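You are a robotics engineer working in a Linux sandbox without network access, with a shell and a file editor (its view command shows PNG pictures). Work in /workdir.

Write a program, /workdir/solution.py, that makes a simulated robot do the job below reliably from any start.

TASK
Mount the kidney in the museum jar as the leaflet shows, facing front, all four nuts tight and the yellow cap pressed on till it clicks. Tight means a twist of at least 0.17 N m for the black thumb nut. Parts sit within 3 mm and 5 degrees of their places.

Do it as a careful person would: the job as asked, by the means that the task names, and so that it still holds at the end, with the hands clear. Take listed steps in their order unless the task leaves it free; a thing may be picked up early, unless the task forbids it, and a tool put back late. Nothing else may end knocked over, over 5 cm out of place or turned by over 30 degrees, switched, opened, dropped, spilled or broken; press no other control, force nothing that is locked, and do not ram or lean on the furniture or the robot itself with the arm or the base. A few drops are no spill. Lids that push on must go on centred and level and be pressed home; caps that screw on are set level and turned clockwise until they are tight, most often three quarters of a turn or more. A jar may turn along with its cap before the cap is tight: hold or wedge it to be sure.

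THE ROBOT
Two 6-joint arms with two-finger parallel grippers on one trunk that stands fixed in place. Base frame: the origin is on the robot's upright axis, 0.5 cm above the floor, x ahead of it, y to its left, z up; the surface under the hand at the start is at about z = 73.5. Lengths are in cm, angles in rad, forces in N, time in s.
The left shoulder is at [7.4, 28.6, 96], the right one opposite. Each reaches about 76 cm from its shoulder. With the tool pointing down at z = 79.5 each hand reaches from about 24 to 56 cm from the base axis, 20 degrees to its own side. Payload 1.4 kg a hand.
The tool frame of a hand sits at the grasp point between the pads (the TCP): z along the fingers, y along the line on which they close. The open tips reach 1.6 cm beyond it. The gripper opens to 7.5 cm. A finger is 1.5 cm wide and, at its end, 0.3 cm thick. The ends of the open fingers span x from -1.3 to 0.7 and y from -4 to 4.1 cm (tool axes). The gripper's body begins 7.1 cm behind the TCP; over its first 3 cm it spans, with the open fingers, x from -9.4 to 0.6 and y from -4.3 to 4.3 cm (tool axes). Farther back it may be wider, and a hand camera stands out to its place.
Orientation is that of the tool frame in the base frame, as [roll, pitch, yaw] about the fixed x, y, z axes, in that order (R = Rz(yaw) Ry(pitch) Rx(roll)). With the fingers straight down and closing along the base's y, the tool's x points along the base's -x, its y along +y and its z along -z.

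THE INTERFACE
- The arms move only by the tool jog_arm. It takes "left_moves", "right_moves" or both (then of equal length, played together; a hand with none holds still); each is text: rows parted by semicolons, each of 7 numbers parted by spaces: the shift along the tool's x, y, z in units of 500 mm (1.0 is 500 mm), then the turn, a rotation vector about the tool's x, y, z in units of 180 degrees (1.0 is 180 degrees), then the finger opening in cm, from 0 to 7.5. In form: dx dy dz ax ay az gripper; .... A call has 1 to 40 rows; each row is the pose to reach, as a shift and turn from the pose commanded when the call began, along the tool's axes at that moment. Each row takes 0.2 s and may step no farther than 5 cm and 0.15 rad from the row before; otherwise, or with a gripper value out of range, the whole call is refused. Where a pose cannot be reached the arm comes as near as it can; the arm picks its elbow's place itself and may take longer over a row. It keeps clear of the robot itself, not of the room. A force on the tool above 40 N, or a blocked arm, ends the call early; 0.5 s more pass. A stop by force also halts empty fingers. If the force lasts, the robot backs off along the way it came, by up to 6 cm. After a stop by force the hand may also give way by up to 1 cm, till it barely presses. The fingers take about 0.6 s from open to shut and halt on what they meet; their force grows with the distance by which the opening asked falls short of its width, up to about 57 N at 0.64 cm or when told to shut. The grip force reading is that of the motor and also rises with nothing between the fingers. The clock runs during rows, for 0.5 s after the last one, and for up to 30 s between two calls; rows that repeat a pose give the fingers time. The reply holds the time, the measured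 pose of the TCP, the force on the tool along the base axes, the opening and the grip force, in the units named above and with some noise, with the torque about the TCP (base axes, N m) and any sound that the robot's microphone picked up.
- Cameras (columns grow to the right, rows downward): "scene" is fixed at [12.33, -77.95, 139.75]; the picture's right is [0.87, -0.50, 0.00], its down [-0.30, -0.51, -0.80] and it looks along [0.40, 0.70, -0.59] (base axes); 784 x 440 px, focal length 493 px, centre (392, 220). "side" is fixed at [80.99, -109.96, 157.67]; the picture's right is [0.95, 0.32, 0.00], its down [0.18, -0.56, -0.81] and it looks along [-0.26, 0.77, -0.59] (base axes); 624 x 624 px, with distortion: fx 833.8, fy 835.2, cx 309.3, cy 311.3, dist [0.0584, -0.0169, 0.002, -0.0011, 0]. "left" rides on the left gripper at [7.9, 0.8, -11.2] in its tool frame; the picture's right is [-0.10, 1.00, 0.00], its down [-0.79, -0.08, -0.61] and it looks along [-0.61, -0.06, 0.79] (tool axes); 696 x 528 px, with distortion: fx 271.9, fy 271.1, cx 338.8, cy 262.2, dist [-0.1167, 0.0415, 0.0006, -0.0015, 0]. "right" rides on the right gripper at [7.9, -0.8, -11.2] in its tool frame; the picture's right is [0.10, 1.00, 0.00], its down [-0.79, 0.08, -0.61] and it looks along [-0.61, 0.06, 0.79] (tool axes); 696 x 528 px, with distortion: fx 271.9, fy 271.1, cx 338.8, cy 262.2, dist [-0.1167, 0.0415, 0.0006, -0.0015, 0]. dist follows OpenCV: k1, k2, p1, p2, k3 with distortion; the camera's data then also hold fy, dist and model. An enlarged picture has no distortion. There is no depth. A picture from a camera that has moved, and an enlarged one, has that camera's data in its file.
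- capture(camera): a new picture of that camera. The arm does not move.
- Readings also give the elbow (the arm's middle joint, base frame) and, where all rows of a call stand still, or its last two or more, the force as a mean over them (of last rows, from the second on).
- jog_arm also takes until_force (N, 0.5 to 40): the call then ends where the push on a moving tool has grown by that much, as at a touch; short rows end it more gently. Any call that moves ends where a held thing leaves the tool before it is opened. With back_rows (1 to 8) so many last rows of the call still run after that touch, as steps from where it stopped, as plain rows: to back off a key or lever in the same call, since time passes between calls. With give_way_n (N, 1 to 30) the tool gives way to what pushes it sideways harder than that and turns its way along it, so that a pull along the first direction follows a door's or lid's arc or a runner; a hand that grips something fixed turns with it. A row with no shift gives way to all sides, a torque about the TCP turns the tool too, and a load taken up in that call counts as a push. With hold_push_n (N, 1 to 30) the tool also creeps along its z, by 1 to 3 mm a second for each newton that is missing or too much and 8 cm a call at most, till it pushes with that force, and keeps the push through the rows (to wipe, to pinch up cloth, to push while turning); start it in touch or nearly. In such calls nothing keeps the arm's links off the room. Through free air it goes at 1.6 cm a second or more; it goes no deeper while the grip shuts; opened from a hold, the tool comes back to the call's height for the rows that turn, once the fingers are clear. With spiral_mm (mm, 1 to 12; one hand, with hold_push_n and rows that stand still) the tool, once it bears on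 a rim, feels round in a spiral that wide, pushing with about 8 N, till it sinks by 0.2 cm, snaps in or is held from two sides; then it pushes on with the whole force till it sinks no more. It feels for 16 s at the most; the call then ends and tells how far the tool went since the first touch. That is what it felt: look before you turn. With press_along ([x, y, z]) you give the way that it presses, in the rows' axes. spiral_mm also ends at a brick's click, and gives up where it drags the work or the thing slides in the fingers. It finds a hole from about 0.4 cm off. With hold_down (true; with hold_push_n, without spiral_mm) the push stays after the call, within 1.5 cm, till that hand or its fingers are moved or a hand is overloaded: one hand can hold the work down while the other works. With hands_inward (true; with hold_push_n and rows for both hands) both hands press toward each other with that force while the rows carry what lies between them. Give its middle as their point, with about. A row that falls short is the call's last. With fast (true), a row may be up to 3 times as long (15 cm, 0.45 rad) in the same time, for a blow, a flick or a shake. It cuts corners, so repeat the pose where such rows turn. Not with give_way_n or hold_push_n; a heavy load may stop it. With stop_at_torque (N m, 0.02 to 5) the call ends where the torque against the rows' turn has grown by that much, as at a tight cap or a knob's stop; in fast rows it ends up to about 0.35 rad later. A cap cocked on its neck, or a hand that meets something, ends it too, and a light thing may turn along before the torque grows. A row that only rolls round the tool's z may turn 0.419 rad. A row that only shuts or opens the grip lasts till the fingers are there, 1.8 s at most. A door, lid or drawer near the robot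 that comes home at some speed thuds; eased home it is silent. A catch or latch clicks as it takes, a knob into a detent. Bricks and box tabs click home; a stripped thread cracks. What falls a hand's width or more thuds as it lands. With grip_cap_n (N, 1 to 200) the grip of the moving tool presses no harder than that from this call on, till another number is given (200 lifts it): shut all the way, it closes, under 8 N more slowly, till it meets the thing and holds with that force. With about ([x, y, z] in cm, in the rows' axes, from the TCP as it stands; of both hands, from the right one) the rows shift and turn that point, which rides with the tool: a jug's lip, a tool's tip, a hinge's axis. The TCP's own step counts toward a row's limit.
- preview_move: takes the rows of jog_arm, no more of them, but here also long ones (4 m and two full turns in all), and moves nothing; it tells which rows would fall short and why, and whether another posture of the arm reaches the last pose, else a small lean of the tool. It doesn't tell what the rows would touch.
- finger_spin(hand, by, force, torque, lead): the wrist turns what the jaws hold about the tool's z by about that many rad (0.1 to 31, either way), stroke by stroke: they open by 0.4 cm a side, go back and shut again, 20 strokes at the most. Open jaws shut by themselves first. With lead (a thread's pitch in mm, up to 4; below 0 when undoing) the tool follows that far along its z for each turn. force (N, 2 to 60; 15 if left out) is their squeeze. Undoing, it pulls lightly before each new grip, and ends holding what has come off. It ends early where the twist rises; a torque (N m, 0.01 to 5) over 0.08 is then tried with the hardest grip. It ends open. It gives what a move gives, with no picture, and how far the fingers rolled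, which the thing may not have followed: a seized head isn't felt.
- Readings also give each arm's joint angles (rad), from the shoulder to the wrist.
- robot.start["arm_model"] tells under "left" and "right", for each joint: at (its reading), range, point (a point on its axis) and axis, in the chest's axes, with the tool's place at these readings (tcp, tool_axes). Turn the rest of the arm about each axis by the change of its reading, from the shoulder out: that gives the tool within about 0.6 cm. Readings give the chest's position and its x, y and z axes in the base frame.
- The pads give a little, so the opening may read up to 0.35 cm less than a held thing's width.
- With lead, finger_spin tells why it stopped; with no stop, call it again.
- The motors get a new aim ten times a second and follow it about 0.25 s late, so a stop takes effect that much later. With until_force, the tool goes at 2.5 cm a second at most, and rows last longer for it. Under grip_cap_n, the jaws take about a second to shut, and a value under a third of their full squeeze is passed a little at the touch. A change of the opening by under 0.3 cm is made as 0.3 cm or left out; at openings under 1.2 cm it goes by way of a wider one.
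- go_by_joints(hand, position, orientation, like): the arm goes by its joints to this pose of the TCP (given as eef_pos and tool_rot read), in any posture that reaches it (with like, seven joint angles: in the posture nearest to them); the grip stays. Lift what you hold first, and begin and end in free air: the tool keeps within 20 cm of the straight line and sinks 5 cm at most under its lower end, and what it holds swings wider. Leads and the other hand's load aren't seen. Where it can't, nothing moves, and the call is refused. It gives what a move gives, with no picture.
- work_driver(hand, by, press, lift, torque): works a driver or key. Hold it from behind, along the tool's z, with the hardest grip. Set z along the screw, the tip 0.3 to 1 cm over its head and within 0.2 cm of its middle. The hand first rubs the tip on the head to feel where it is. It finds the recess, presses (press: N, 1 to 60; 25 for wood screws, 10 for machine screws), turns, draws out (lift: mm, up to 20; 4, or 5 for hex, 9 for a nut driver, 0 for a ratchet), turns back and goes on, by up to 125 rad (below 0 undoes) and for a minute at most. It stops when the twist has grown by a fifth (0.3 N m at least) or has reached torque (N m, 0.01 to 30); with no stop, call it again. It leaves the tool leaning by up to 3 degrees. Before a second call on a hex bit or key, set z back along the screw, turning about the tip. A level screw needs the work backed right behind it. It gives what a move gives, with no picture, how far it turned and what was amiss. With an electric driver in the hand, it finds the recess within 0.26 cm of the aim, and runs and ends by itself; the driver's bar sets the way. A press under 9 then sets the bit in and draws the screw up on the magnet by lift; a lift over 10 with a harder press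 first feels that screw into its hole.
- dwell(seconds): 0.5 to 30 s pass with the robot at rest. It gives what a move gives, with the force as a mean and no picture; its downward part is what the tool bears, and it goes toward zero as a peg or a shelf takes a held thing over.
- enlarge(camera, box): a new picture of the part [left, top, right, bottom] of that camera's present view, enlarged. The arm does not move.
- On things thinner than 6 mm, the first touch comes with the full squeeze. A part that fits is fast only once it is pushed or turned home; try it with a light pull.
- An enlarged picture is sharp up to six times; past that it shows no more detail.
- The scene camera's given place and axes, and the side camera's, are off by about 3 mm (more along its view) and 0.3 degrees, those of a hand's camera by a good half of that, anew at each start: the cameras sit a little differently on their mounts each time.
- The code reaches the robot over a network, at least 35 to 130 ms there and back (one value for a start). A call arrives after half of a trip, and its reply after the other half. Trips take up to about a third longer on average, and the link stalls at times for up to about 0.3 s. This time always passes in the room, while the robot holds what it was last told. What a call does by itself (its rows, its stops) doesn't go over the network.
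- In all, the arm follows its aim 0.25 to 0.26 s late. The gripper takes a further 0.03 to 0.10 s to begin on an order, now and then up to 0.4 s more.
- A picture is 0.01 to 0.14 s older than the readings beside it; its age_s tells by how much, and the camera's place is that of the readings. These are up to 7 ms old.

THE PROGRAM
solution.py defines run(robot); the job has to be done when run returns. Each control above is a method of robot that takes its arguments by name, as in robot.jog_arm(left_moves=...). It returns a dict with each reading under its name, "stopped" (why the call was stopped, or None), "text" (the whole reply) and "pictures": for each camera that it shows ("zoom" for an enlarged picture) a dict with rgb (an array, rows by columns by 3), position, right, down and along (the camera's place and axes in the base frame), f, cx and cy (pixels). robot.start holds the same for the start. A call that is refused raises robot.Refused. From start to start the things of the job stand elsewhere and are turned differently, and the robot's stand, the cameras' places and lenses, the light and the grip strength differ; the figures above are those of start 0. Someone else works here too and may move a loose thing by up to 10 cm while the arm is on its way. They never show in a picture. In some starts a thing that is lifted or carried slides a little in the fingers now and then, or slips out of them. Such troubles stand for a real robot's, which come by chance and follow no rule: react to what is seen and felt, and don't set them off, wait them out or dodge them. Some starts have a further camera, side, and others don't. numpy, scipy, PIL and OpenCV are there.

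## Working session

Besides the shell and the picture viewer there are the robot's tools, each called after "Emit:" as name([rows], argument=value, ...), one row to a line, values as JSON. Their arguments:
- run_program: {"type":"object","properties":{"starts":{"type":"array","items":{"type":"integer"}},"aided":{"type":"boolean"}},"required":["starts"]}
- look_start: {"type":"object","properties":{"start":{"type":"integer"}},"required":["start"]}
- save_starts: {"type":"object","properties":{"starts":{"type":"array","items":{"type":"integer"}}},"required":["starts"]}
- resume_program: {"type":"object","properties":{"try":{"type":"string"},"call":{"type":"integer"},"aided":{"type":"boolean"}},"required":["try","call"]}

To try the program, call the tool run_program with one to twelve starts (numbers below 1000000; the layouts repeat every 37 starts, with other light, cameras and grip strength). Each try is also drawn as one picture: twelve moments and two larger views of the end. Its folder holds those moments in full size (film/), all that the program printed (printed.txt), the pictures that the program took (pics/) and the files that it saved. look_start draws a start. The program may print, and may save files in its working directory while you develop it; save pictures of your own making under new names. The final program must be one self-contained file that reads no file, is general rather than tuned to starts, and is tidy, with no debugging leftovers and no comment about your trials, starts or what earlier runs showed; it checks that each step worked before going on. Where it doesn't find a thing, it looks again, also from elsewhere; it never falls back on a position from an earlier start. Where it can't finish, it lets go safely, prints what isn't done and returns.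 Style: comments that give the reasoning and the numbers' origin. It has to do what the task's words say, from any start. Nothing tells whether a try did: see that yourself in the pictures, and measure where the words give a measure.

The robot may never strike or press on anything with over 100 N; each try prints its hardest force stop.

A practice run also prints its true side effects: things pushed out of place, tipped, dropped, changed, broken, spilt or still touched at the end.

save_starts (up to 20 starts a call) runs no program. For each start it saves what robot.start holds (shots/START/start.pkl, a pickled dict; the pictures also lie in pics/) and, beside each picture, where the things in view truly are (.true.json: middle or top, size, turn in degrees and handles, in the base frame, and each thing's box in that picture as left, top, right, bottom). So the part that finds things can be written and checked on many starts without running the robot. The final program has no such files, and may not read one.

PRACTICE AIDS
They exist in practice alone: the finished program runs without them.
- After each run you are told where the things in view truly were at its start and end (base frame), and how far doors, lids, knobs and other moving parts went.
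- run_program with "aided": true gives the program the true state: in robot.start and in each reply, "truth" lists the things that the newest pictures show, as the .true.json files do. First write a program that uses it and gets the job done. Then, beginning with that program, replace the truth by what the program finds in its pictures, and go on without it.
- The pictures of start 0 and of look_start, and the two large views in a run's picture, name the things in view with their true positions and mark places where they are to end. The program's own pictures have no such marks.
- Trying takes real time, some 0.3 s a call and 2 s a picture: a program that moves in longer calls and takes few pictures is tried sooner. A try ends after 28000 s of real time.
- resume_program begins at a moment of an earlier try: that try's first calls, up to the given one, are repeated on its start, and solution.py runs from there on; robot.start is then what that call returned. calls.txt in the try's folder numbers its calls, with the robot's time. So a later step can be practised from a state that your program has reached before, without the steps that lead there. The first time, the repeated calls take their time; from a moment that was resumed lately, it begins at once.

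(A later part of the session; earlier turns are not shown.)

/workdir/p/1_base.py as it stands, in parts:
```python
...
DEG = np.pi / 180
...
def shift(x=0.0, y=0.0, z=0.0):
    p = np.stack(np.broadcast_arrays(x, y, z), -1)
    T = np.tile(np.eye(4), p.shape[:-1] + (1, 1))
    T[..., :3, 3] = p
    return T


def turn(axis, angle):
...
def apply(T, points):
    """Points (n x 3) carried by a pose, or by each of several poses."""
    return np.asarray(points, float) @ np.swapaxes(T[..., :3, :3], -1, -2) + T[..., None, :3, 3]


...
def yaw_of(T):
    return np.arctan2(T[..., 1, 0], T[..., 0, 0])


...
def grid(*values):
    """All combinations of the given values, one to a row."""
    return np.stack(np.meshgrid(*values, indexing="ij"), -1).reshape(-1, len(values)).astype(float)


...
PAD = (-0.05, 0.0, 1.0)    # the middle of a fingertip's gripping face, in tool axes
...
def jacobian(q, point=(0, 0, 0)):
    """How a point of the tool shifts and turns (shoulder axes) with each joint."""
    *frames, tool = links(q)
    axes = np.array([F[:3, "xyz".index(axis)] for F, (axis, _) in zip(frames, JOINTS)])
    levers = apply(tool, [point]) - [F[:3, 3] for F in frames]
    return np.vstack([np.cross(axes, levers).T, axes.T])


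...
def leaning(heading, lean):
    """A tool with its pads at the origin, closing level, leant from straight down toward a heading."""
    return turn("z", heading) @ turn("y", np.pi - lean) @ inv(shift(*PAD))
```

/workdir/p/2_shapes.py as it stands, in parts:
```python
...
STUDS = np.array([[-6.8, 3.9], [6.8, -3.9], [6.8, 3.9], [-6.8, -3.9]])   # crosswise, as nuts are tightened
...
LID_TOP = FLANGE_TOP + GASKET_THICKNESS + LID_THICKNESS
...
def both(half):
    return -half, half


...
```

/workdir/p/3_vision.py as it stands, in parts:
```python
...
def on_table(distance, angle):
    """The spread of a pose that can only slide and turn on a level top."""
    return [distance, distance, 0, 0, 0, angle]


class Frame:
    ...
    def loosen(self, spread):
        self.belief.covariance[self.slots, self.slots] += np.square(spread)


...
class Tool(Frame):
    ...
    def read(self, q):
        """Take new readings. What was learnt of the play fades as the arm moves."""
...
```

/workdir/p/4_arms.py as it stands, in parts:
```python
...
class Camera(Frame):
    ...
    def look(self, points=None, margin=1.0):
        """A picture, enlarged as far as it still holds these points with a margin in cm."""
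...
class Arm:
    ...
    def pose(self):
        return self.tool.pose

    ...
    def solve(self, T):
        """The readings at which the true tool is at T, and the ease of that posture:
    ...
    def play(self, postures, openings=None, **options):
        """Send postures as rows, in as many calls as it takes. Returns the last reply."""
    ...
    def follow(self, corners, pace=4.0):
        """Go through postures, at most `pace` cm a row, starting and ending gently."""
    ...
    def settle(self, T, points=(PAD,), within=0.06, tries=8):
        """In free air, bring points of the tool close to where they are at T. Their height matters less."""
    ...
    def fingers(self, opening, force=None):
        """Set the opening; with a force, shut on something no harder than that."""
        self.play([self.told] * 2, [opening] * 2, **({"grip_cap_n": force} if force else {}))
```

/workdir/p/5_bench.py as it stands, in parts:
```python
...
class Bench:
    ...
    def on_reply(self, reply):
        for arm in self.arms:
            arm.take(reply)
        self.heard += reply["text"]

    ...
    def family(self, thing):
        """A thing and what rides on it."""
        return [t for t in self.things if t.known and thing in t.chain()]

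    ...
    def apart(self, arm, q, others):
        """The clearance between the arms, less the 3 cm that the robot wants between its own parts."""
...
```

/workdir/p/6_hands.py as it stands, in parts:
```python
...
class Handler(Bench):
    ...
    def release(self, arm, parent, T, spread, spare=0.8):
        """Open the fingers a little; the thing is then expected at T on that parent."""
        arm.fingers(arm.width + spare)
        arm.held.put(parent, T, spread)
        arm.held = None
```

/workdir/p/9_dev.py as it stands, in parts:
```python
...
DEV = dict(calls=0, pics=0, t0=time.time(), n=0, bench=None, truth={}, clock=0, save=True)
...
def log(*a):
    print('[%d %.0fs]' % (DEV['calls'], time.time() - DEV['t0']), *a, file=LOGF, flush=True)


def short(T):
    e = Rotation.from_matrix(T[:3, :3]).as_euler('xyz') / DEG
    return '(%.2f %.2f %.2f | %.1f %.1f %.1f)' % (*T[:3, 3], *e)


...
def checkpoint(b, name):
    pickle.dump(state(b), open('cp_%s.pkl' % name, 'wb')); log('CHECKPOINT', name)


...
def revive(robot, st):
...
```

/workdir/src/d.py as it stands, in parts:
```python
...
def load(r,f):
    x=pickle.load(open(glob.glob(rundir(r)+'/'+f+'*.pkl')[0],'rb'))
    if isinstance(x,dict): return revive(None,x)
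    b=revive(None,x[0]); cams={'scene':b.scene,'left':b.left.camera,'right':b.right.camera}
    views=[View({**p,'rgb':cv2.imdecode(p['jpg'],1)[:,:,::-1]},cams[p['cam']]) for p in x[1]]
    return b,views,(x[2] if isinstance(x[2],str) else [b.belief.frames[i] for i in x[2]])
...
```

Emit:
resume_program(try="015_start0", call=277)

```text
start 0: the program ran to its end; ended at 315 s after 28 calls; force stops 0; side effects: jar nut1 is still touched; picture: runs/018_start0/film.png
truly, at the start (base frame, cm): blue backing plate middle [73.2, 9.0, 79.9], turned -118.0 degrees; kidney mount middle [67.0, 12.3, 79.9], turned -118.0 degrees; red fibre gasket middle [43.6, 21.0, 75.1], turned -111.0 degrees; clear jar lid middle [54.9, -39.5, 74.9], turned 77.0 degrees; black thumb nut middle [39.3, -16.7, 74.2], turned 158.0 degrees; black thumb nut middle [35.1, -21.5, 74.2], turned 26.0 degrees; black thumb nut middle [45.5, -19.0, 74.2], turned -27.0 degrees; black thumb nut middle [44.5, -24.4, 74.2], turned 146.0 degrees; yellow filler cap middle [35.7, -38.6, 74.3], turned -18.0 degrees; museum jar middle [50.3, -6.7, 81.8], turned -96.0 degrees; gasket rest middle [43.6, 21.0, 74.2], turned -111.0 degrees
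truly, at the end (base frame, cm): blue backing plate middle [73.2, 9.0, 79.9], turned -118.0 degrees; kidney mount middle [67.0, 12.3, 79.9], turned -118.0 degrees; red fibre gasket middle [50.3, -6.7, 87.7], turned 84.0 degrees; clear jar lid middle [50.2, -6.7, 89.3], turned 84.0 degrees; black thumb nut middle [39.3, -16.7, 74.2], turned 158.0 degrees; black thumb nut middle [45.7, -13.1, 89.8], turned -91.0 degrees; black thumb nut middle [45.5, -19.0, 74.2], turned -27.0 degrees; black thumb nut middle [44.5, -24.4, 74.2], turned 146.0 degrees; yellow filler cap middle [35.7, -38.6, 74.3], turned -18.0 degrees; museum jar middle [50.3, -6.7, 81.8], turned -96.0 degrees; gasket rest middle [43.6, 21.0, 74.2], turned -111.0 degrees; plate holder middle [70.1, 10.7, 75.2], turned -118.0 degrees; leaflet middle [82.7, -30.7, 86.8], turned -103.0 degrees
```

```bash
cd /workdir && cut -c1-150 runs/018_start0/log.txt | tail -50; ./m 018 4 480 o0
```

```text
[278 2s] tap [-0.02  0.04  1.91] [-0.05 -0.01  1.21 -0.01 -0.08 -0.06]
[281 5s] o036 1.0s r:0.90/0.86/0.74/0.88 l:0.79/0.67/0.88/0.75 nut (0.52 0.01 1.89 | -145.6 3.6 85.3) d0.01; jar (50.40 -6.99 0.00 | -0.0 0.0 -95.9) d
[281 5s] nut [-0.03 -0.03  1.21  0.02  0.01  0.08] [-0.1, 0.3, 0.8] [-0.02, 0.02, -0.01]
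[282 8s] lower 0.80 [-0.08  0.04  0.7   0.05 -0.09 -0.04]
[283 10s] lower 0.50 [-0.01  0.01  0.47  0.05  0.05 -0.05]
[284 12s] lower 0.20 [-0.03  0.01  0.48 -0.08  0.03 -0.08]
[285 14s] lower -0.10 [-0.02 -0.02  0.47 -0.23  0.03 -0.14]
[286 16s] lower -0.40 [-0.03 -0.01  0.44 -0.29  0.07 -0.16]
[289 22s] o037 1.7s r:0.64/0.84/0.83/0.85 l:0.72/0.69/0.87/0.76 nut (0.52 0.01 1.89 | -145.6 3.6 85.3) d0.01; jar (50.40 -6.97 0.00 | -0.0 0.0 -95.9) 
[289 22s] nut [ 0.   -0.03  0.49 -0.23  0.09 -0.1 ] [-0.5, -0.2, 2.5] [-0.2, -0.22, 0.0]
[289 22s] CHECKPOINT on
[293 36s] o038 1.0s r:0.74/0.80/0.80/0.83 l:0.77/0.70/0.87/0.74 nut (0.53 0.00 1.88 | -145.6 3.5 85.3) d0.01; jar (50.42 -6.97 0.00 | -0.0 0.0 -95.9) 
[293 36s] nut [ -0.    -0.03   0.48  -0.5    0.13 -24.36] [-2.5, -0.2, 3.9] [-0.01, -0.06, 0.05]
[297 46s] o039 1.5s r:0.82/0.85/0.86/0.84 l:0.60/0.68/0.88/0.74 nut (0.53 0.00 1.88 | -145.6 3.5 85.3) d0.00; jar (50.42 -6.97 0.00 | -0.0 0.0 -95.9) 
[297 46s] nut [ -0.01  -0.01   0.47  -0.24  -0.06 -49.38] [-1.8, 0.0, 3.4] [-0.14, 0.02, 0.04]
[301 58s] o040 0.9s r:0.83/0.75/0.85/0.90 l:0.79/0.70/0.88/0.75 nut (0.53 0.00 1.89 | -145.6 3.5 85.3) d0.01; jar (50.43 -6.98 -0.00 | -0.0 0.0 -95.9)
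[301 58s] nut [ -0.03  -0.     0.46  -0.64   0.33 -74.  ] [-0.9, -1.1, 1.1] [-0.15, 0.06, 0.07]
[305 68s] o041 0.9s r:0.83/0.90/0.86/0.94 l:0.84/0.67/0.86/0.74 nut (0.53 0.00 1.89 | -145.6 3.5 85.2) d0.00; jar (50.43 -6.98 -0.00 | -0.0 0.0 -95.9)
[305 68s] nut [ -0.04   0.01   0.45  -0.38   0.02 -98.86] [-0.9, -0.9, 1.3] [-0.04, 0.08, 0.08]
[305 68s] CHECKPOINT turned
```

View /workdir/v/m.jpg

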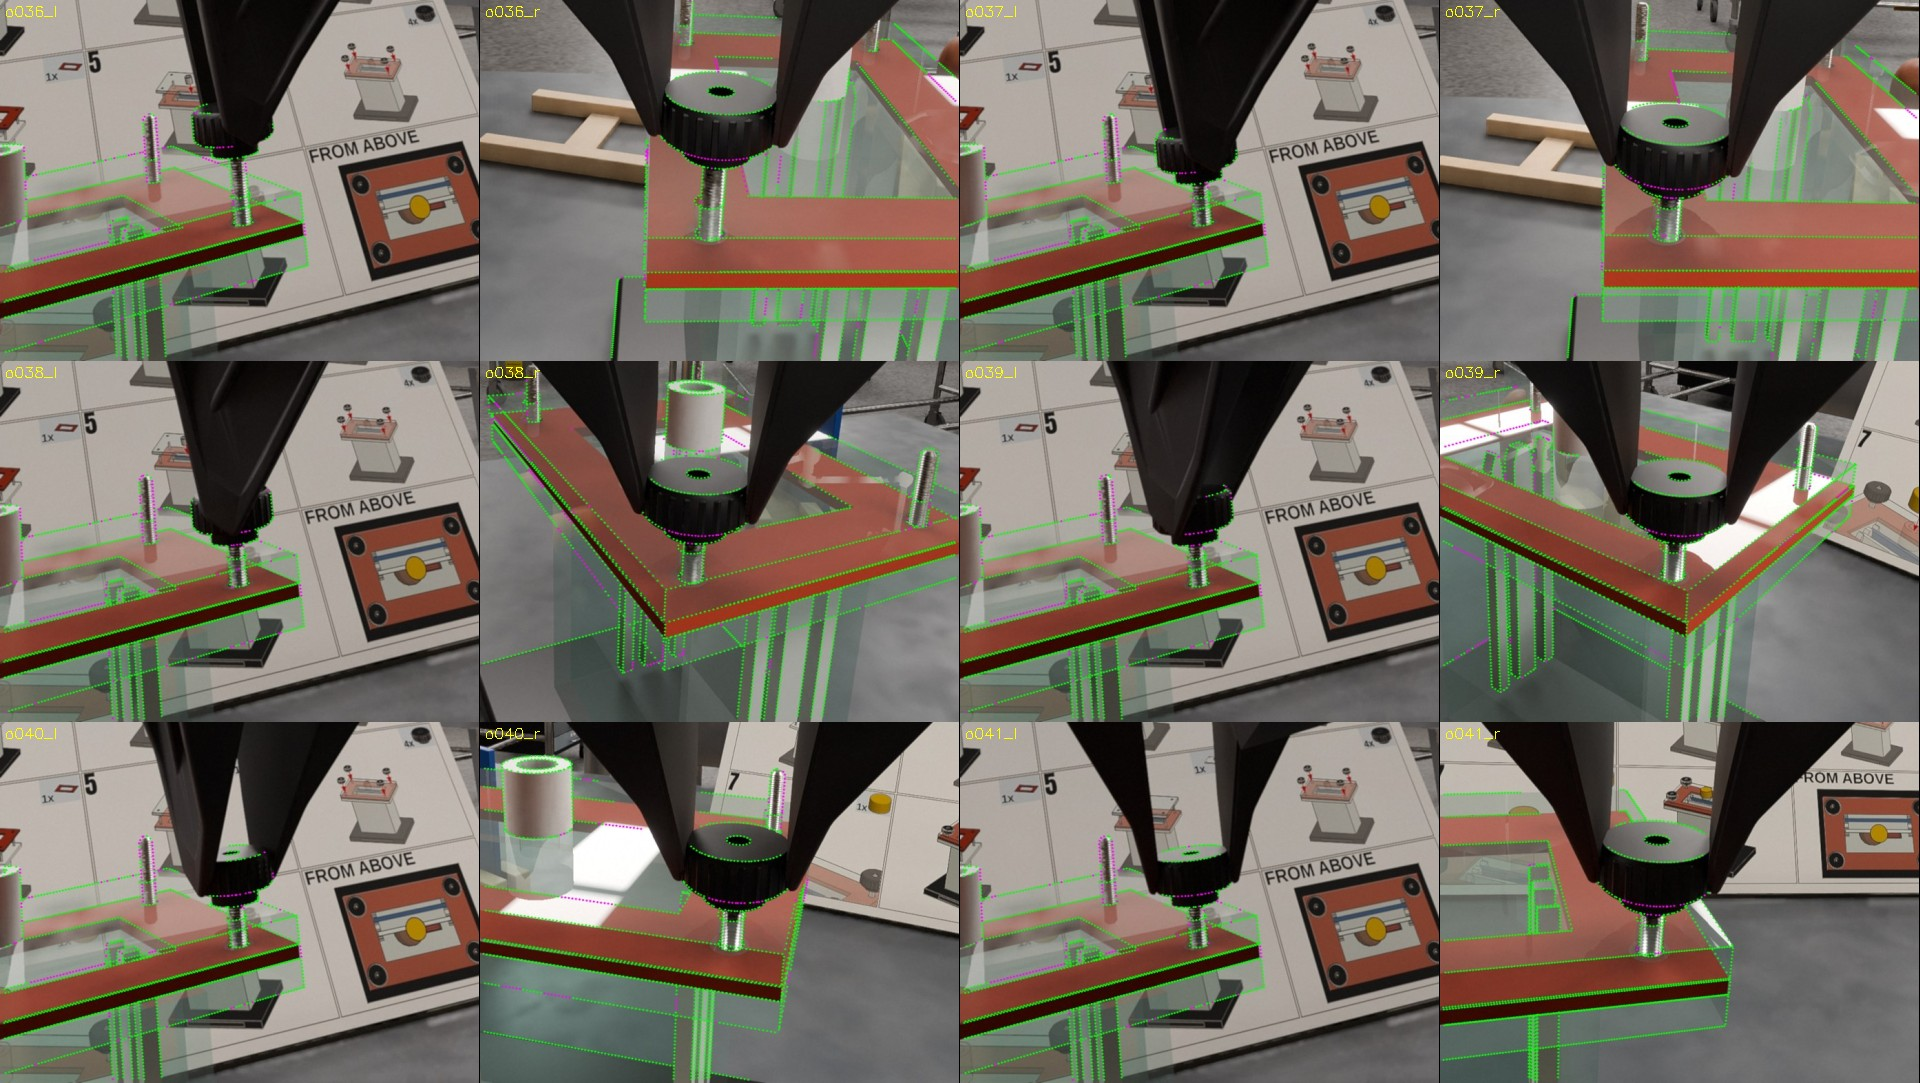

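```bash
cd /workdir && cat > t4.py <<'E'
def run(robot):
    b = revive(robot,'/workdir/runs/018_start0/cp_turned.pkl'); a=b.right; nut=a.held
    seat=shift(*STUDS[1],LID_TOP)
    b.release(a,b.jar,shift(z=.45)@seat,[.01,.01,.05,0,0,0],1.0)
    def see(): nut.loosen([0,0,.05,0,0,0]); b.look([a.camera],b.family(b.jar),apply(b.jar.pose@seat,grid(both(2.5),both(2.5),(-1,3)))); log('nut h %.3f'%(nut.value[2,3]-LID_TOP))
    hs=np.arange(150,-150,-7.5)*DEG
    P=lambda h:shift(*nut.pose[:3,3]+[0,0,1.05])@leaning(h,35*DEG)
    q,e=a.solve(P(hs)); ok=(e>1)&(b.apart(a,q,b.left.q)>0); hs=hs[ok][:21]; log(hs/DEG)
    def wrench(): return np.linalg.solve(jacobian(a.q,PAD).T,a.STIFFNESS*(a.q+a.trim-a.told))*[1,1,1,.01,.01,.01]
    a.follow(a.solve(P(hs[hs>yaw_of(a.pose@turn('z',np.pi))][::-1]))[0],4.5)
    for k in range(11):
        q=a.solve(P(hs))[0]
        a.fingers(0,10); w=a.width
        a.follow(q,4.5); b.on_reply(b.robot.dwell(seconds=.5))
        log('stroke',k,w,a.width,DEV['last']['right_grasp_force'],wrench(),DEV['last']['right_force'],DEV['last']['right_ft_torque'])
        tight=wrench()[5]>.14
        a.fingers(3.3); a.follow(q[::-1],4.5); see(); checkpoint(b,'s%d'%k)
        if tight: break
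E
./mk t4.py
```

```text
(no output)
```

Emit:
resume_program(try="018_start0", call=305)

```text
start 0: the program ran to its end; ended at 335 s after 9 calls; force stops 0; side effects: none; picture: runs/019_start0/film.png
truly, at the start (base frame, cm): blue backing plate middle [73.2, 9.0, 79.9], turned -118.0 degrees; kidney mount middle [67.0, 12.3, 79.9], turned -118.0 degrees; red fibre gasket middle [43.6, 21.0, 75.1], turned -111.0 degrees; clear jar lid middle [54.9, -39.5, 74.9], turned 77.0 degrees; black thumb nut middle [39.3, -16.7, 74.2], turned 158.0 degrees; black thumb nut middle [35.1, -21.5, 74.2], turned 26.0 degrees; black thumb nut middle [45.5, -19.0, 74.2], turned -27.0 degrees; black thumb nut middle [44.5, -24.4, 74.2], turned 146.0 degrees; yellow filler cap middle [35.7, -38.6, 74.3], turned -18.0 degrees; museum jar middle [50.3, -6.7, 81.8], turned -96.0 degrees; gasket rest middle [43.6, 21.0, 74.2], turned -111.0 degrees
truly, at the end (base frame, cm): blue backing plate middle [73.2, 9.0, 79.9], turned -118.0 degrees; kidney mount middle [67.0, 12.3, 79.9], turned -118.0 degrees; red fibre gasket middle [50.3, -6.7, 87.7], turned 84.0 degrees; clear jar lid middle [50.2, -6.7, 89.3], turned 84.0 degrees; black thumb nut middle [39.3, -16.7, 74.2], turned 158.0 degrees; black thumb nut middle [45.7, -13.1, 89.8], turned 120.0 degrees; black thumb nut middle [45.5, -19.0, 74.2], turned -27.0 degrees; black thumb nut middle [44.5, -24.4, 74.2], turned 146.0 degrees; yellow filler cap middle [35.7, -38.6, 74.3], turned -18.0 degrees; museum jar middle [50.3, -6.7, 81.8], turned -96.0 degrees; plate holder middle [70.1, 10.7, 75.2], turned -118.0 degrees; gasket rest middle [43.6, 21.0, 74.2], turned -111.0 degrees; leaflet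 middle [82.7, -30.7, 86.8], turned -103.0 degrees
```

```bash
cd /workdir && cut -c1-170 runs/019_start0/log.txt | grep -v ' o0' | tail -50; cat runs/019_start0/printed.txt | tail -5
```

```text
[306 54s] [112.5 105.   97.5  90.   82.5  75.   67.5  60.   52.5  45.   37.5  30.   22.5  15.    7.5   0.   -7.5 -15.  -22.5 -30.  -37.5]
[310 70s] stroke 0 2.28 2.28 12.4 [-1.29 -2.3  -0.61  0.52 -0.44  0.37] [-1.2, -0.9, -0.4] [0.09, -0.18, 0.01]
[314 76s] nut h 0.422
[314 76s] CHECKPOINT s0
```

```bash
cd /workdir && cat > /tmp/a.py <<'E'
exec(open('/workdir/src/d.py').read())
for r,f in (('015','cp_above'),('018','cp_on'),('018','s038'),('018','s039'),('018','s040'),('018','cp_turned'),('019','cp_s0')):
    b=load(r,f); b=b[0] if isinstance(b,tuple) else b; a=b.right
    print(f,a.q,(a.q-a.told)*1e3,a.trim*1e3)
E
python /tmp/a.py; tail -10 runs/019_start0/calls.txt | cut -c1-250; cat runs/019_start0/log.txt | cut -c1-300
```

```text
cp_above [ 0.27  0.38  0.04  0.78  0.51 -0.87] [-2.41 -1.58  0.3   4.11  0.42 -3.06] [ 0.    2.26 -1.72 -2.98 -0.48  0.85]
cp_on [ 0.27  0.39  0.09  0.72  0.52 -0.86] [ -1.67 -15.38 -17.64  27.94   5.7    3.19] [ 0.    2.26 -1.72 -2.98 -0.48  0.85]
s038 [ 0.32  0.28  0.26  0.47  0.31 -0.39] [ -1.79 -11.34  -7.7   17.6   12.01  -7.68] [ 0.    2.26 -1.72 -2.98 -0.48  0.85]
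s039 [0.39 0.25 0.32 0.39 0.03 0.04] [ -2.92 -11.35 -10.36  21.92   8.47  -6.78] [ 0.    2.26 -1.72 -2.98 -0.48  0.85]
s040 [ 0.47  0.27  0.28  0.45 -0.25  0.47] [ -1.33 -19.99   5.81   1.08   4.32 -11.2 ] [ 0.    2.26 -1.72 -2.98 -0.48  0.85]
cp_turned [ 0.52  0.38  0.11  0.69 -0.47  0.94] [ -3.09 -16.01   0.11   5.91   7.06 -13.99] [ 0.    2.26 -1.72 -2.98 -0.48  0.85]
cp_s0 [ 0.25  0.68 -0.38  1.35  0.62 -1.67] [  1.06 -16.19  16.33 -12.69   1.19   8.66] [ 0.    2.26 -1.72 -2.98 -0.48  0.85]
305 314.5 s enlarge
306 316.0 s jog_arm
307 320.6 s jog_arm
308 322.2 s jog_arm
309 327.0 s jog_arm
310 328.0 s dwell
311 329.0 s jog_arm
312 333.8 s jog_arm
313 334.8 s dwell
314 334.9 s enlarge
[306 54s] [112.5 105.   97.5  90.   82.5  75.   67.5  60.   52.5  45.   37.5  30.   22.5  15.    7.5   0.   -7.5 -15.  -22.5 -30.  -37.5]
[310 70s] stroke 0 2.28 2.28 12.4 [-1.29 -2.3  -0.61  0.52 -0.44  0.37] [-1.2, -0.9, -0.4] [0.09, -0.18, 0.01]
[314 76s] o042 0.4s r:0.83/0.86/0.85/0.87 jar (50.43 -6.98 0.00 | -0.0 0.0 -95.9) d0.00; gasket (-0.00 -0.02 14.00 | 0.0 0.0 180.0) d0.00; lid (-0.04 -0.08 14.40 | 0.0 -0.0 0.1) d0.00; nut (6.80 -3.90 15.62 | -0.0 0.0 0.0) d0.03
[314 76s] nut h 0.422
[314 76s] CHECKPOINT s0
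```

```bash
cd /workdir && python - <<'E'
s=open('t4.py').read()
s=s[:s.index('        log(\'stroke\'')]+'''        q1,T1,r1=a.q,a.pose,DEV['last']
        a.fingers(3.3); r2=DEV['last']
        spring=Rotation.from_matrix(T1[:3,:3]@a.pose[:3,:3].T).as_rotvec()
        log('stroke',k,w,r1['right_width'],r1['right_grasp_force'],((q1-a.q)*1e3).round(),'spring',(spring*1e3).round(),r1['right_force'],r1['right_ft_torque'],r2['right_ft_torque'])
        a.follow(q[::-1],4.5); see(); checkpoint(b,'s%d'%k)
        if spring[2]>.012 and nut.value[2,3]-LID_TOP<.06: break
'''
open('t4.py','w').write(s)
E
./mk t4.py
```

```text
(no output)
```

Emit:
resume_program(try="018_start0", call=305)

```text
start 0: the program ran to its end; ended at 486 s after 79 calls; force stops 0; side effects: none; picture: runs/020_start0/film.png
truly, at the start (base frame, cm): blue backing plate middle [73.2, 9.0, 79.9], turned -118.0 degrees; kidney mount middle [67.0, 12.3, 79.9], turned -118.0 degrees; red fibre gasket middle [43.6, 21.0, 75.1], turned -111.0 degrees; clear jar lid middle [54.9, -39.5, 74.9], turned 77.0 degrees; black thumb nut middle [39.3, -16.7, 74.2], turned 158.0 degrees; black thumb nut middle [35.1, -21.5, 74.2], turned 26.0 degrees; black thumb nut middle [45.5, -19.0, 74.2], turned -27.0 degrees; black thumb nut middle [44.5, -24.4, 74.2], turned 146.0 degrees; yellow filler cap middle [35.7, -38.6, 74.3], turned -18.0 degrees; museum jar middle [50.3, -6.7, 81.8], turned -96.0 degrees; gasket rest middle [43.6, 21.0, 74.2], turned -111.0 degrees
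truly, at the end (base frame, cm): blue backing plate middle [73.2, 9.0, 79.9], turned -118.0 degrees; kidney mount middle [67.0, 12.3, 79.9], turned -118.0 degrees; red fibre gasket middle [50.3, -6.7, 87.7], turned 84.0 degrees; clear jar lid middle [50.2, -6.7, 89.3], turned 84.0 degrees; black thumb nut middle [39.3, -16.7, 74.2], turned 158.0 degrees; black thumb nut middle [45.7, -13.1, 89.5], turned 66.0 degrees; black thumb nut middle [45.5, -19.0, 74.2], turned -27.0 degrees; black thumb nut middle [44.5, -24.4, 74.2], turned 146.0 degrees; yellow filler cap middle [35.7, -38.6, 74.3], turned -18.0 degrees; museum jar middle [50.3, -6.7, 81.8], turned -96.0 degrees; plate holder middle [70.1, 10.7, 75.2], turned -118.0 degrees; gasket rest middle [43.6, 21.0, 74.2], turned -111.0 degrees; leaflet middle [82.7, -30.7, 86.8], turned -103.0 degrees
```

```bash
cd /workdir && cut -c1-200 runs/020_start0/log.txt | grep -v ' o0' | grep -v CHECK | tail -50; cat runs/020_start0/printed.txt | tail -5
```

```text
[306 3s] [112.5 105.   97.5  90.   82.5  75.   67.5  60.   52.5  45.   37.5  30.   22.5  15.    7.5   0.   -7.5 -15.  -22.5 -30.  -37.5]
[311 20s] stroke 0 2.28 2.28 12.4 [-0. -0. -4.  8.  2. -0.] spring [-0.  4.  0.] [-1.2, -0.9, -0.4] [0.09, -0.18, 0.01] [0.01, 0.04, 0.03]
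[314 24s] nut h 0.421
[318 38s] stroke 1 2.42 2.42 8.3 [-1.  0.  0.  0.  1.  1.] spring [ 1.  0. -1.] [-1.3, -1.5, 0.4] [0.07, -0.05, -0.02] [0.01, 0.02, 0.0]
[321 43s] nut h 0.389
[325 57s] stroke 2 2.42 2.42 14.2 [ 1. -0.  0. -2.  5. -5.] spring [3. 3. 6.] [-2.0, -0.4, 0.6] [0.1, -0.12, 0.01] [0.01, -0.06, 0.01]
[328 61s] nut h 0.356
[332 78s] stroke 3 2.28 2.25 13.5 [ 1. -1.  5. -5.  0. -4.] spring [-1.  0.  4.] [-2.2, -0.1, -0.6] [0.04, -0.14, 0.04] [0.07, 0.02, 0.02]
[335 82s] nut h 0.323
[339 97s] stroke 4 2.39 2.37 10.5 [-1. -1. -0.  1.  1.  4.] spring [ 3. -1. -4.] [-1.8, -1.1, 0.5] [0.05, -0.03, 0.05] [0.04, 0.01, 0.0]
[342 101s] nut h 0.291
[346 115s] stroke 5 2.42 2.42 13.9 [ 1. -1.  1. -1.  4. -3.] spring [2. 2. 4.] [-0.7, -1.9, 0.4] [0.05, 0.06, 0.07] [0.05, 0.01, 0.01]
[349 119s] nut h 0.261
[353 135s] stroke 6 2.28 2.28 11.8 [-1. -5.  6. -5.  7.  0.] spring [ 8. -1.  1.] [-0.6, -0.8, 1.0] [-0.01, 0.05, 0.07] [0.04, 0.01, 0.05]
[356 139s] nut h 0.223
[360 156s] stroke 7 2.39 2.37 9.9 [-1. -1.  2. -7.  1. -6.] spring [ 2. -3.  4.] [-0.5, -2.0, 0.1] [0.05, 0.01, 0.03] [0.05, 0.0, 0.0]
[363 161s] nut h 0.191
[367 177s] stroke 8 2.44 2.44 12.0 [ 1. -3.  4. -5. -0. -2.] spring [ 1. -3.  3.] [-1.8, -2.2, -1.3] [0.0, 0.02, 0.04] [0.01, 0.0, 0.02]
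[370 181s] nut h 0.157
[374 198s] stroke 9 2.3 2.28 12.6 [ 1. -6. -1.  3.  1. -3.] spring [ 2. -2.  3.] [-0.9, -0.4, 0.4] [0.01, -0.04, 0.06] [0.04, 0.05, 0.05]
[377 202s] nut h 0.126
[381 218s] stroke 10 2.42 2.39 6.0 [-0.  0. -0.  2. -0. -2.] spring [-2.  2.  2.] [-0.7, -1.3, -0.8] [0.02, -0.01, 0.0] [0.03, 0.01, 0.06]
[384 222s] nut h 0.092
```

```bash
cd /workdir && cat > t4.py <<'E'
def run(robot):
    b = revive(robot,'/workdir/runs/020_start0/cp_s10.pkl'); a=b.right; nut=b.nuts[0]
    seat=shift(*STUDS[1],LID_TOP)
    def see(): nut.loosen([0,0,.05,0,0,0]); b.look([a.camera],b.family(b.jar),apply(b.jar.pose@seat,grid(both(2.5),both(2.5),(-1,3)))); log('nut h %.3f'%(nut.value[2,3]-LID_TOP))
    hs=np.arange(112.5,-38,-7.5)*DEG
    P=lambda h:shift(*nut.pose[:3,3]+[0,0,1.1])@leaning(h,35*DEG)
    for k in range(4):
        q=a.solve(P(hs))[0]
        a.fingers(0,10); w=a.width
        for part in np.array_split(q,1 if k<2 else 5):
            a.follow(part,4.5); b.on_reply(b.robot.dwell(seconds=.5)); r1=DEV['last']
            log('   part',r1['right_width'],r1['right_grasp_force'],((a.q-a.told)*1e3).round(),(jacobian(a.q)@(a.q-a.told)*1e3)[3:].round(),r1['right_force'],r1['right_ft_torque'])
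        q1,T1,r1=a.q,a.pose,DEV['last']
        a.fingers(3.3); r2=DEV['last']
        spring=Rotation.from_matrix(T1[:3,:3]@a.pose[:3,:3].T).as_rotvec()
        log('stroke',k,w,r1['right_width'],r1['right_grasp_force'],((q1-a.q)*1e3).round(),'spring',(spring*1e3).round(),r1['right_force'],r1['right_ft_torque'],r2['right_ft_torque'])
        a.follow(q[::-1],4.5); see(); checkpoint(b,'s%d'%k)
E
./mk t4.py
```

```text
(no output)
```

Emit:
resume_program(try="020_start0", call=384)

```text
start 0: the program ran to its end; ended at 563 s after 44 calls; force stops 0; side effects: none; picture: runs/021_start0/film.png
truly, at the start (base frame, cm): blue backing plate middle [73.2, 9.0, 79.9], turned -118.0 degrees; kidney mount middle [67.0, 12.3, 79.9], turned -118.0 degrees; red fibre gasket middle [43.6, 21.0, 75.1], turned -111.0 degrees; clear jar lid middle [54.9, -39.5, 74.9], turned 77.0 degrees; black thumb nut middle [39.3, -16.7, 74.2], turned 158.0 degrees; black thumb nut middle [35.1, -21.5, 74.2], turned 26.0 degrees; black thumb nut middle [45.5, -19.0, 74.2], turned -27.0 degrees; black thumb nut middle [44.5, -24.4, 74.2], turned 146.0 degrees; yellow filler cap middle [35.7, -38.6, 74.3], turned -18.0 degrees; museum jar middle [50.3, -6.7, 81.8], turned -96.0 degrees; gasket rest middle [43.6, 21.0, 74.2], turned -111.0 degrees
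truly, at the end (base frame, cm): blue backing plate middle [73.2, 9.0, 79.9], turned -118.0 degrees; kidney mount middle [67.0, 12.3, 79.9], turned -118.0 degrees; red fibre gasket middle [50.3, -6.7, 87.7], turned 84.0 degrees; clear jar lid middle [50.2, -6.7, 89.3], turned 84.0 degrees; black thumb nut middle [39.3, -16.7, 74.2], turned 158.0 degrees; black thumb nut middle [45.7, -13.1, 89.4], turned 9.0 degrees; black thumb nut middle [45.5, -19.0, 74.2], turned -27.0 degrees; black thumb nut middle [44.5, -24.4, 74.2], turned 146.0 degrees; yellow filler cap middle [35.7, -38.6, 74.3], turned -18.0 degrees; museum jar middle [50.3, -6.7, 81.8], turned -96.0 degrees; plate holder middle [70.1, 10.7, 75.2], turned -118.0 degrees; gasket rest middle [43.6, 21.0, 74.2], turned -111.0 degrees; leaflet middle [82.7, -30.7, 86.8], turned -103.0 degrees
```

```bash
cd /workdir && cut -c1-200 runs/021_start0/log.txt | grep -v ' o0' | tail -50; cat runs/021_start0/printed.txt | tail -5
```

```text
[387 208s]    part 2.42 14.4 [-2. -8.  7. -4. 11. -8.] [8. 4. 8.] [-1.5, -0.6, -1.2] [0.06, -0.07, 0.03]
[388 209s] stroke 0 2.42 2.42 14.4 [ 1. -0.  0.  3.  0. -0.] spring [-1.  3.  1.] [-1.5, -0.6, -1.2] [0.06, -0.07, 0.03] [0.03, 0.04, 0.03]
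[391 213s] nut h 0.060
[391 213s] CHECKPOINT s0
[394 227s]    part 2.32 11.3 [ -3. -11.  13. -11.  12. -13.] [ 9.  2. 11.] [-0.1, 0.3, -0.6] [-0.03, 0.13, 0.04]
[395 228s] stroke 1 2.32 2.32 11.3 [-1. -0.  0.  0.  2. -3.] spring [-0.  2.  2.] [-0.1, 0.3, -0.6] [-0.03, 0.13, 0.04] [0.04, 0.02, 0.03]
[398 231s] nut h 0.024
[398 231s] CHECKPOINT s1
[401 241s]    part 2.35 11.6 [-4. -4.  0.  4. 15. -3.] [13.  2.  2.] [1.0, -0.5, 2.7] [0.03, 0.04, 0.03]
[403 247s]    part 2.28 7.4 [-3. -5. -3. 16. 10. -4.] [5. 9. 5.] [-0.4, 0.4, 2.7] [0.04, 0.03, 0.02]
[405 253s]    part 2.28 7.2 [-4. -7. -0. 14. 16. -7.] [ 6. 10. 11.] [-1.0, -0.7, 0.4] [-0.03, -0.09, 0.07]
[407 258s]    part 2.3 8.6 [ -1. -13.  11.  -6.   9. -18.] [ 0. -2. 18.] [-1.2, -0.9, 0.0] [-0.01, 0.0, 0.16]
[409 264s]    part 2.42 11.0 [ -1.  -9.   6.  -7.   3. -11.] [ 2. -4.  9.] [-0.4, -0.2, 1.0] [-0.01, 0.1, 0.07]
[410 265s] stroke 2 2.37 2.42 11.0 [ 1. -0.  0.  0.  0. -0.] spring [-0.  0.  1.] [-0.4, -0.2, 1.0] [-0.01, 0.1, 0.07] [-0.03, 0.05, 0.04]
[413 269s] nut h 0.004
[413 269s] CHECKPOINT s2
[416 278s]    part 2.35 6.6 [-5. -1. -9. 18. 13. -8.] [10.  7.  5.] [0.9, -1.3, 1.1] [0.05, -0.07, 0.04]
[418 283s]    part 2.44 10.4 [ -3.   1. -10.  12.  19. -16.] [ 9.  0. 20.] [0.8, -0.8, 1.5] [0.02, 0.04, 0.09]
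[420 290s]    part 2.35 11.9 [ -4.  -4.  -3.  10.  18. -23.] [ 0.  2. 25.] [0.5, -0.5, -0.1] [-0.04, -0.04, 0.15]
[422 295s]    part 2.37 6.1 [ -3. -12.   7.   1.  16.  -8.] [10.  4. 12.] [-2.1, -0.8, -0.1] [-0.05, 0.03, 0.02]
[424 302s]    part 2.44 11.1 [ -4.  -8.   2.  -2.  10. -15.] [ 5.  3. 12.] [0.0, -1.1, -0.3] [0.08, -0.03, 0.05]
[425 304s] stroke 3 2.37 2.44 11.1 [ 0. -1. -4.  6.  2.  2.] spring [ 2.  2. -1.] [0.0, -1.1, -0.3] [0.08, -0.03, 0.05] [-0.02, 0.03, 0.1]
[428 308s] nut h 0.004
[428 308s] CHECKPOINT s3
```

```bash
cd /workdir && cat > t4.py <<'E'
def run(robot):
    b = revive(robot,'/workdir/runs/021_start0/cp_s3.pkl'); a=b.right; nut=b.nuts[0]
    seat=shift(*STUDS[1],LID_TOP)
    def see(): nut.loosen([0,0,.05,0,0,0]); b.jar.loosen(on_table(.3,.03)); b.look([a.camera,b.left.camera],b.family(b.jar),apply(b.jar.pose@seat,grid(both(2.5),both(2.5),(-1,3)))); log('nut h %.3f'%(nut.value[2,3]-LID_TOP),short(b.jar.value))
    P=lambda h:shift(*nut.pose[:3,3]+[0,0,1.1])@leaning(h*DEG,35*DEG)
    a.follow(a.solve(P(np.arange(110,49,-10)))[0],4.5)
    for f in (16,24,35,200):
        a.settle(P(50),within=.1)
        a.fingers(0,f); b.on_reply(b.robot.dwell(seconds=1)); w=a.width
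        for h in (49,48,47,46,44,42,40,35,30):
            a.play([a.solve(P(h))[0]+a.trim]*4); r1=DEV['last']
            log('   part',h,r1['right_width'],r1['right_grasp_force'],((a.q-a.told)*1e3).round(),(jacobian(a.q)@(a.q-a.told)*1e3)[3:].round(),r1['right_force'],r1['right_ft_torque'])
        q1,T1,r1=a.q,a.pose,DEV['last']
        a.fingers(3.3); r2=DEV['last']
        spring=Rotation.from_matrix(T1[:3,:3]@a.pose[:3,:3].T).as_rotvec()
        log('force',f,w,'spring',(spring*1e3).round(),r2['right_ft_torque'])
        see()
E
./mk t4.py
```

```text
(no output)
```

Emit:
resume_program(try="021_start0", call=428)

```text
start 0: the program ran to its end; ended at 651 s after 66 calls; force stops 0; side effects: none; picture: runs/022_start0/film.png
truly, at the start (base frame, cm): blue backing plate middle [73.2, 9.0, 79.9], turned -118.0 degrees; kidney mount middle [67.0, 12.3, 79.9], turned -118.0 degrees; red fibre gasket middle [43.6, 21.0, 75.1], turned -111.0 degrees; clear jar lid middle [54.9, -39.5, 74.9], turned 77.0 degrees; black thumb nut middle [39.3, -16.7, 74.2], turned 158.0 degrees; black thumb nut middle [35.1, -21.5, 74.2], turned 26.0 degrees; black thumb nut middle [45.5, -19.0, 74.2], turned -27.0 degrees; black thumb nut middle [44.5, -24.4, 74.2], turned 146.0 degrees; yellow filler cap middle [35.7, -38.6, 74.3], turned -18.0 degrees; museum jar middle [50.3, -6.7, 81.8], turned -96.0 degrees; gasket rest middle [43.6, 21.0, 74.2], turned -111.0 degrees
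truly, at the end (base frame, cm): blue backing plate middle [73.2, 9.0, 79.9], turned -118.0 degrees; kidney mount middle [67.0, 12.3, 79.9], turned -118.0 degrees; red fibre gasket middle [50.3, -6.7, 87.7], turned 84.0 degrees; clear jar lid middle [50.2, -6.7, 89.3], turned 84.0 degrees; black thumb nut middle [39.3, -16.7, 74.2], turned 158.0 degrees; black thumb nut middle [45.7, -13.1, 89.4], turned -9.0 degrees; black thumb nut middle [45.5, -19.0, 74.2], turned -27.0 degrees; black thumb nut middle [44.5, -24.4, 74.2], turned 146.0 degrees; yellow filler cap middle [35.7, -38.6, 74.3], turned -18.0 degrees; museum jar middle [50.3, -6.7, 81.8], turned -96.0 degrees; gasket rest middle [43.6, 21.0, 74.2], turned -111.0 degrees; plate holder middle [70.1, 10.7, 75.2], turned -118.0 degrees; leaflet middle [82.7, -30.7, 86.8], turned -103.0 degrees
```

```bash
cd /workdir && cut -c1-200 runs/022_start0/log.txt | grep -v ' o0' | tail -50; cat runs/022_start0/printed.txt | tail -5
```

```text
[433 130s]    part 49 2.42 15.4 [-0.  1. -3.  9.  7. -8.] [ 0.  6. 10.] [1.4, -0.2, 0.3] [-0.01, -0.06, 0.04]
[434 133s]    part 48 2.42 15.0 [ -4.   5.  -8.  16.  14. -18.] [ 1.  8. 19.] [-0.1, -0.1, 0.3] [-0.02, -0.09, 0.09]
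[435 136s]    part 47 2.42 15.0 [ -2.   2.  -5.  14.  11. -17.] [-1.  6. 18.] [0.4, 1.2, 0.0] [-0.05, -0.1, 0.08]
[436 139s]    part 46 2.39 14.9 [ -5.  -2.   3.   5.  15. -14.] [ 4.  4. 14.] [0.6, 0.1, -0.7] [-0.03, 0.0, 0.02]
[437 142s]    part 44 2.39 14.4 [ -4.  -2.   2.   8.  16. -12.] [ 5.  7. 14.] [0.6, 0.2, -0.4] [0.05, -0.03, 0.07]
[438 145s]    part 42 2.37 12.9 [ -3.   1.  -4.  15.  13. -13.] [ 1. 10. 14.] [0.2, 0.4, 1.9] [-0.02, -0.1, 0.03]
[439 148s]    part 40 2.37 12.0 [ -4.   2.  -5.  18.  14. -10.] [ 1. 15. 11.] [-1.1, -1.1, 0.0] [0.0, -0.1, 0.05]
[440 152s]    part 35 2.28 15.3 [-3.  1. -6. 23. 11. -0.] [ 2. 21.  3.] [-0.6, 0.3, 1.3] [-0.01, 0.0, 0.01]
[441 155s]    part 30 2.25 14.1 [ -2.   0.  -4.  19.  10. -18.] [-7. 12. 18.] [0.4, -0.8, 1.9] [0.02, 0.04, 0.16]
[442 156s] force 16 2.42 spring [0. 0. 0.] [0.01, 0.02, 0.06]
[445 160s] nut h -0.002 (50.39 -6.94 0.00 | -0.0 0.0 -95.9)
[450 172s]    part 49 2.39 21.0 [ -3.   2.  -4.  11.  12. -15.] [ 1.  4. 16.] [-1.3, -0.9, -1.7] [0.08, 0.04, 0.05]
[451 175s]    part 48 2.39 21.2 [ -2.   3.  -4.  10.  14. -20.] [ 0.  3. 21.] [0.4, -0.9, 0.6] [0.0, -0.04, 0.08]
[452 179s]    part 47 2.39 20.7 [ -3.   5.  -7.  14.  15. -21.] [ 0.  6. 22.] [1.0, -0.7, 1.8] [0.01, 0.13, 0.1]
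[453 182s]    part 46 2.39 20.9 [ -5.   4.  -6.  13.  15. -20.] [ 1.  5. 20.] [1.6, -0.7, 0.9] [0.0, 0.06, 0.06]
[454 186s]    part 44 2.37 20.8 [ -3.   4.  -7.  14.  11. -17.] [-2.  6. 16.] [1.5, -0.3, 2.0] [0.03, -0.01, 0.08]
[455 191s]    part 42 2.37 22.2 [ -2.   1.  -2.  10.  10. -11.] [ 0.  6. 12.] [-0.5, -0.3, -1.2] [-0.03, -0.15, 0.01]
[456 194s]    part 40 2.35 21.5 [ -2.  -1.   1.   5.  11. -11.] [ 2.  4. 13.] [0.0, 0.4, -0.7] [-0.03, -0.1, 0.04]
[457 198s]    part 35 2.28 22.0 [-4.  2. -5. 16. 12. -4.] [ 3. 14.  6.] [0.0, -0.7, 0.3] [-0.01, -0.09, 0.02]
[458 202s]    part 30 2.25 20.4 [ -4.   0.  -1.  10.  16. -20.] [-0.  7. 22.] [0.9, 0.3, 0.1] [-0.01, -0.1, 0.14]
[459 203s] force 24 2.39 spring [-1.  1. 15.] [0.0, -0.02, 0.07]
[462 206s] nut h -0.002 (50.38 -6.93 0.00 | -0.0 -0.0 -96.0)
[466 216s]    part 49 2.39 31.5 [ -1.   1.  -3.   8.   8. -16.] [-2.  2. 16.] [0.2, -0.2, 0.3] [-0.02, -0.01, 0.08]
[467 220s]    part 48 2.39 31.5 [ -0.   4.  -8.  14.  10. -20.] [-3.  4. 21.] [0.4, -1.7, 1.9] [-0.02, 0.1, 0.18]
[468 223s]    part 47 2.39 32.0 [ -4.   7. -12.  21.  19. -31.] [-1.  6. 31.] [0.1, -1.2, 1.2] [-0.03, 0.01, 0.17]
[469 226s]    part 46 2.37 31.6 [ -4.   0.   1.   4.  19. -26.] [ 3. -1. 27.] [0.1, -0.3, 0.4] [0.05, 0.01, 0.17]
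[470 229s]    part 44 2.37 31.0 [ -5.   5.  -7.  12.  21. -23.] [ 4.  5. 25.] [1.1, -0.8, 2.4] [0.02, 0.07, 0.14]
[471 233s]    part 42 2.37 31.2 [ -5.   5.  -9.  13.  19. -21.] [ 3.  5. 23.] [0.1, -1.1, 1.9] [0.08, 0.2, 0.14]
[472 237s]    part 40 2.35 33.5 [ -5.   3.  -4.   5.  14. -14.] [ 4.  2. 15.] [2.1, -0.1, 0.0] [-0.03, -0.06, 0.02]
[473 241s]    part 35 2.3 30.7 [ -4.   6.  -8.   9.  14. -12.] [ 3.  6. 13.] [0.2, -0.7, 0.1] [-0.14, -0.16, 0.03]
[474 244s]    part 30 2.25 33.5 [ -4.   6.  -8.   7.  18. -20.] [ 2.  4. 23.] [-0.2, -0.7, 1.6] [-0.13, -0.17, 0.15]
[475 245s] force 35 2.39 spring [ 5.  0. 15.] [0.01, 0.03, 0.08]
[478 248s] nut h -0.002 (50.36 -6.94 0.00 | -0.0 -0.0 -96.1)
[482 258s]    part 49 2.37 57.4 [ -3.   5.  -8.  15.  12. -17.] [-0.  6. 17.] [1.6, 0.3, 1.8] [0.02, 0.05, 0.08]
[483 260s]    part 48 2.37 57.3 [ -4.   5.  -9.  16.  16. -21.] [ 1.  7. 21.] [0.6, -0.4, 0.6] [0.01, 0.01, 0.11]
[484 263s]    part 47 2.37 57.4 [ -5.   6. -11.  19.  19. -29.] [-0.  6. 29.] [1.2, -0.4, 1.2] [0.0, 0.0, 0.13]
[485 266s]    part 46 2.37 57.1 [ -5.   7. -12.  21.  21. -31.] [-0.  7. 31.] [0.0, -0.5, 0.7] [-0.1, -0.1, 0.16]
[486 269s]    part 44 2.37 56.9 [ -7.   2.  -2.   9.  24. -30.] [ 4.  2. 31.] [0.2, -0.2, -1.6] [-0.01, 0.0, 0.2]
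[487 272s]    part 42 2.37 56.9 [ -6.   6.  -9.  16.  23. -32.] [ 0.  5. 32.] [1.1, -1.5, 2.9] [-0.11, -0.1, 0.13]
[488 275s]    part 40 2.37 56.9 [ -8.  -0.   0.   5.  26. -31.] [ 5. -0. 31.] [6.1, -0.2, 0.7] [0.09, 0.23, 0.4]
[489 278s]    part 35 2.37 57.2 [ -5.   6. -11.  20.  23. -37.] [-4.  7. 38.] [-0.2, -0.2, -0.7] [-0.12, -0.05, 0.18]
[490 281s]    part 30 2.37 56.5 [ -4.   5.  -9.  15.  22. -36.] [-5.  5. 38.] [1.8, -0.1, 1.4] [-0.16, -0.11, 0.25]
[491 282s] force 200 2.37 spring [-9. -6. 14.] [0.01, 0.06, 0.13]
[494 285s] nut h -0.002 (50.36 -6.94 0.00 | -0.0 -0.0 -96.1)
```

```bash
cd /workdir && ls runs/022_start0/*.pkl && cat > t4.py <<'E'
def run(robot):
    import glob
    st=pickle.load(open(sorted(glob.glob('/workdir/runs/022_start0/s0*.pkl'))[-1],'rb'))[0]
    b = revive(robot,st); a=b.right; nut=b.nuts[0]
    seat=shift(*STUDS[1],LID_TOP)
    def see(): nut.loosen([0,0,.05,0,0,0]); b.jar.loosen(on_table(.3,.03)); b.look([a.camera,b.left.camera],b.family(b.jar),apply(b.jar.pose@seat,grid(both(2.5),both(2.5),(-1,3)))); log('nut h %.3f'%(nut.value[2,3]-LID_TOP),short(b.jar.value))
    see()
    P=lambda h:shift(*nut.pose[:3,3]+[0,0,1.1])@leaning(h*DEG,35*DEG)
    a.follow(a.solve(P(np.arange(40,81,10)))[0],4.5)
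    for f in (0,200):
        a.settle(P(80),within=.1)
        if f: a.fingers(0,f)
        w=a.width
        for h in range(74,-20,-6):
            a.play([a.solve(P(h))[0]+a.trim]*4); r1=DEV['last']
            log('   part',h,r1['right_width'],r1['right_grasp_force'],((a.q-a.told)*1e3).round(),(jacobian(a.q)@(a.q-a.told)*1e3)[3:].round(),r1['right_force'],r1['right_ft_torque'])
            if f and h%24==2: see()
        q1,T1,r1=a.q,a.pose,DEV['last']
        a.fingers(3.3); r2=DEV['last']
        spring=Rotation.from_matrix(T1[:3,:3]@a.pose[:3,:3].T).as_rotvec()
        log('force',f,w,'spring',(spring*1e3).round(),r2['right_ft_torque'])
        see()
E
./mk t4.py
```

```text
runs/022_start0/s057.pkl
runs/022_start0/s058.pkl
runs/022_start0/s059.pkl
runs/022_start0/s060.pkl
```

Emit:
resume_program(try="022_start0", call=494)

```text
start 0: the program ran to its end; ended at 724 s after 59 calls; force stops 0; side effects: jar nut1 is still touched; picture: runs/023_start0/film.png
truly, at the start (base frame, cm): blue backing plate middle [73.2, 9.0, 79.9], turned -118.0 degrees; kidney mount middle [67.0, 12.3, 79.9], turned -118.0 degrees; red fibre gasket middle [43.6, 21.0, 75.1], turned -111.0 degrees; clear jar lid middle [54.9, -39.5, 74.9], turned 77.0 degrees; black thumb nut middle [39.3, -16.7, 74.2], turned 158.0 degrees; black thumb nut middle [35.1, -21.5, 74.2], turned 26.0 degrees; black thumb nut middle [45.5, -19.0, 74.2], turned -27.0 degrees; black thumb nut middle [44.5, -24.4, 74.2], turned 146.0 degrees; yellow filler cap middle [35.7, -38.6, 74.3], turned -18.0 degrees; museum jar middle [50.3, -6.7, 81.8], turned -96.0 degrees; gasket rest middle [43.6, 21.0, 74.2], turned -111.0 degrees
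truly, at the end (base frame, cm): blue backing plate middle [73.2, 9.0, 79.9], turned -118.0 degrees; kidney mount middle [67.0, 12.3, 79.9], turned -118.0 degrees; red fibre gasket middle [49.5, -6.0, 87.7], turned 72.0 degrees; clear jar lid middle [49.4, -6.0, 89.3], turned 73.0 degrees; black thumb nut middle [39.3, -16.7, 74.2], turned 158.0 degrees; black thumb nut middle [43.7, -11.4, 89.4], turned -74.0 degrees; black thumb nut middle [45.5, -19.0, 74.2], turned -27.0 degrees; black thumb nut middle [44.5, -24.4, 74.2], turned 146.0 degrees; yellow filler cap middle [35.7, -38.6, 74.3], turned -18.0 degrees; museum jar middle [49.5, -6.0, 81.8], turned -107.0 degrees; gasket rest middle [43.6, 21.0, 74.2], turned -111.0 degrees; plate holder middle [70.1, 10.7, 75.2], turned -118.0 degrees; leaflet middle [82.7, -30.7, 86.8], turned -103.0 degrees
```

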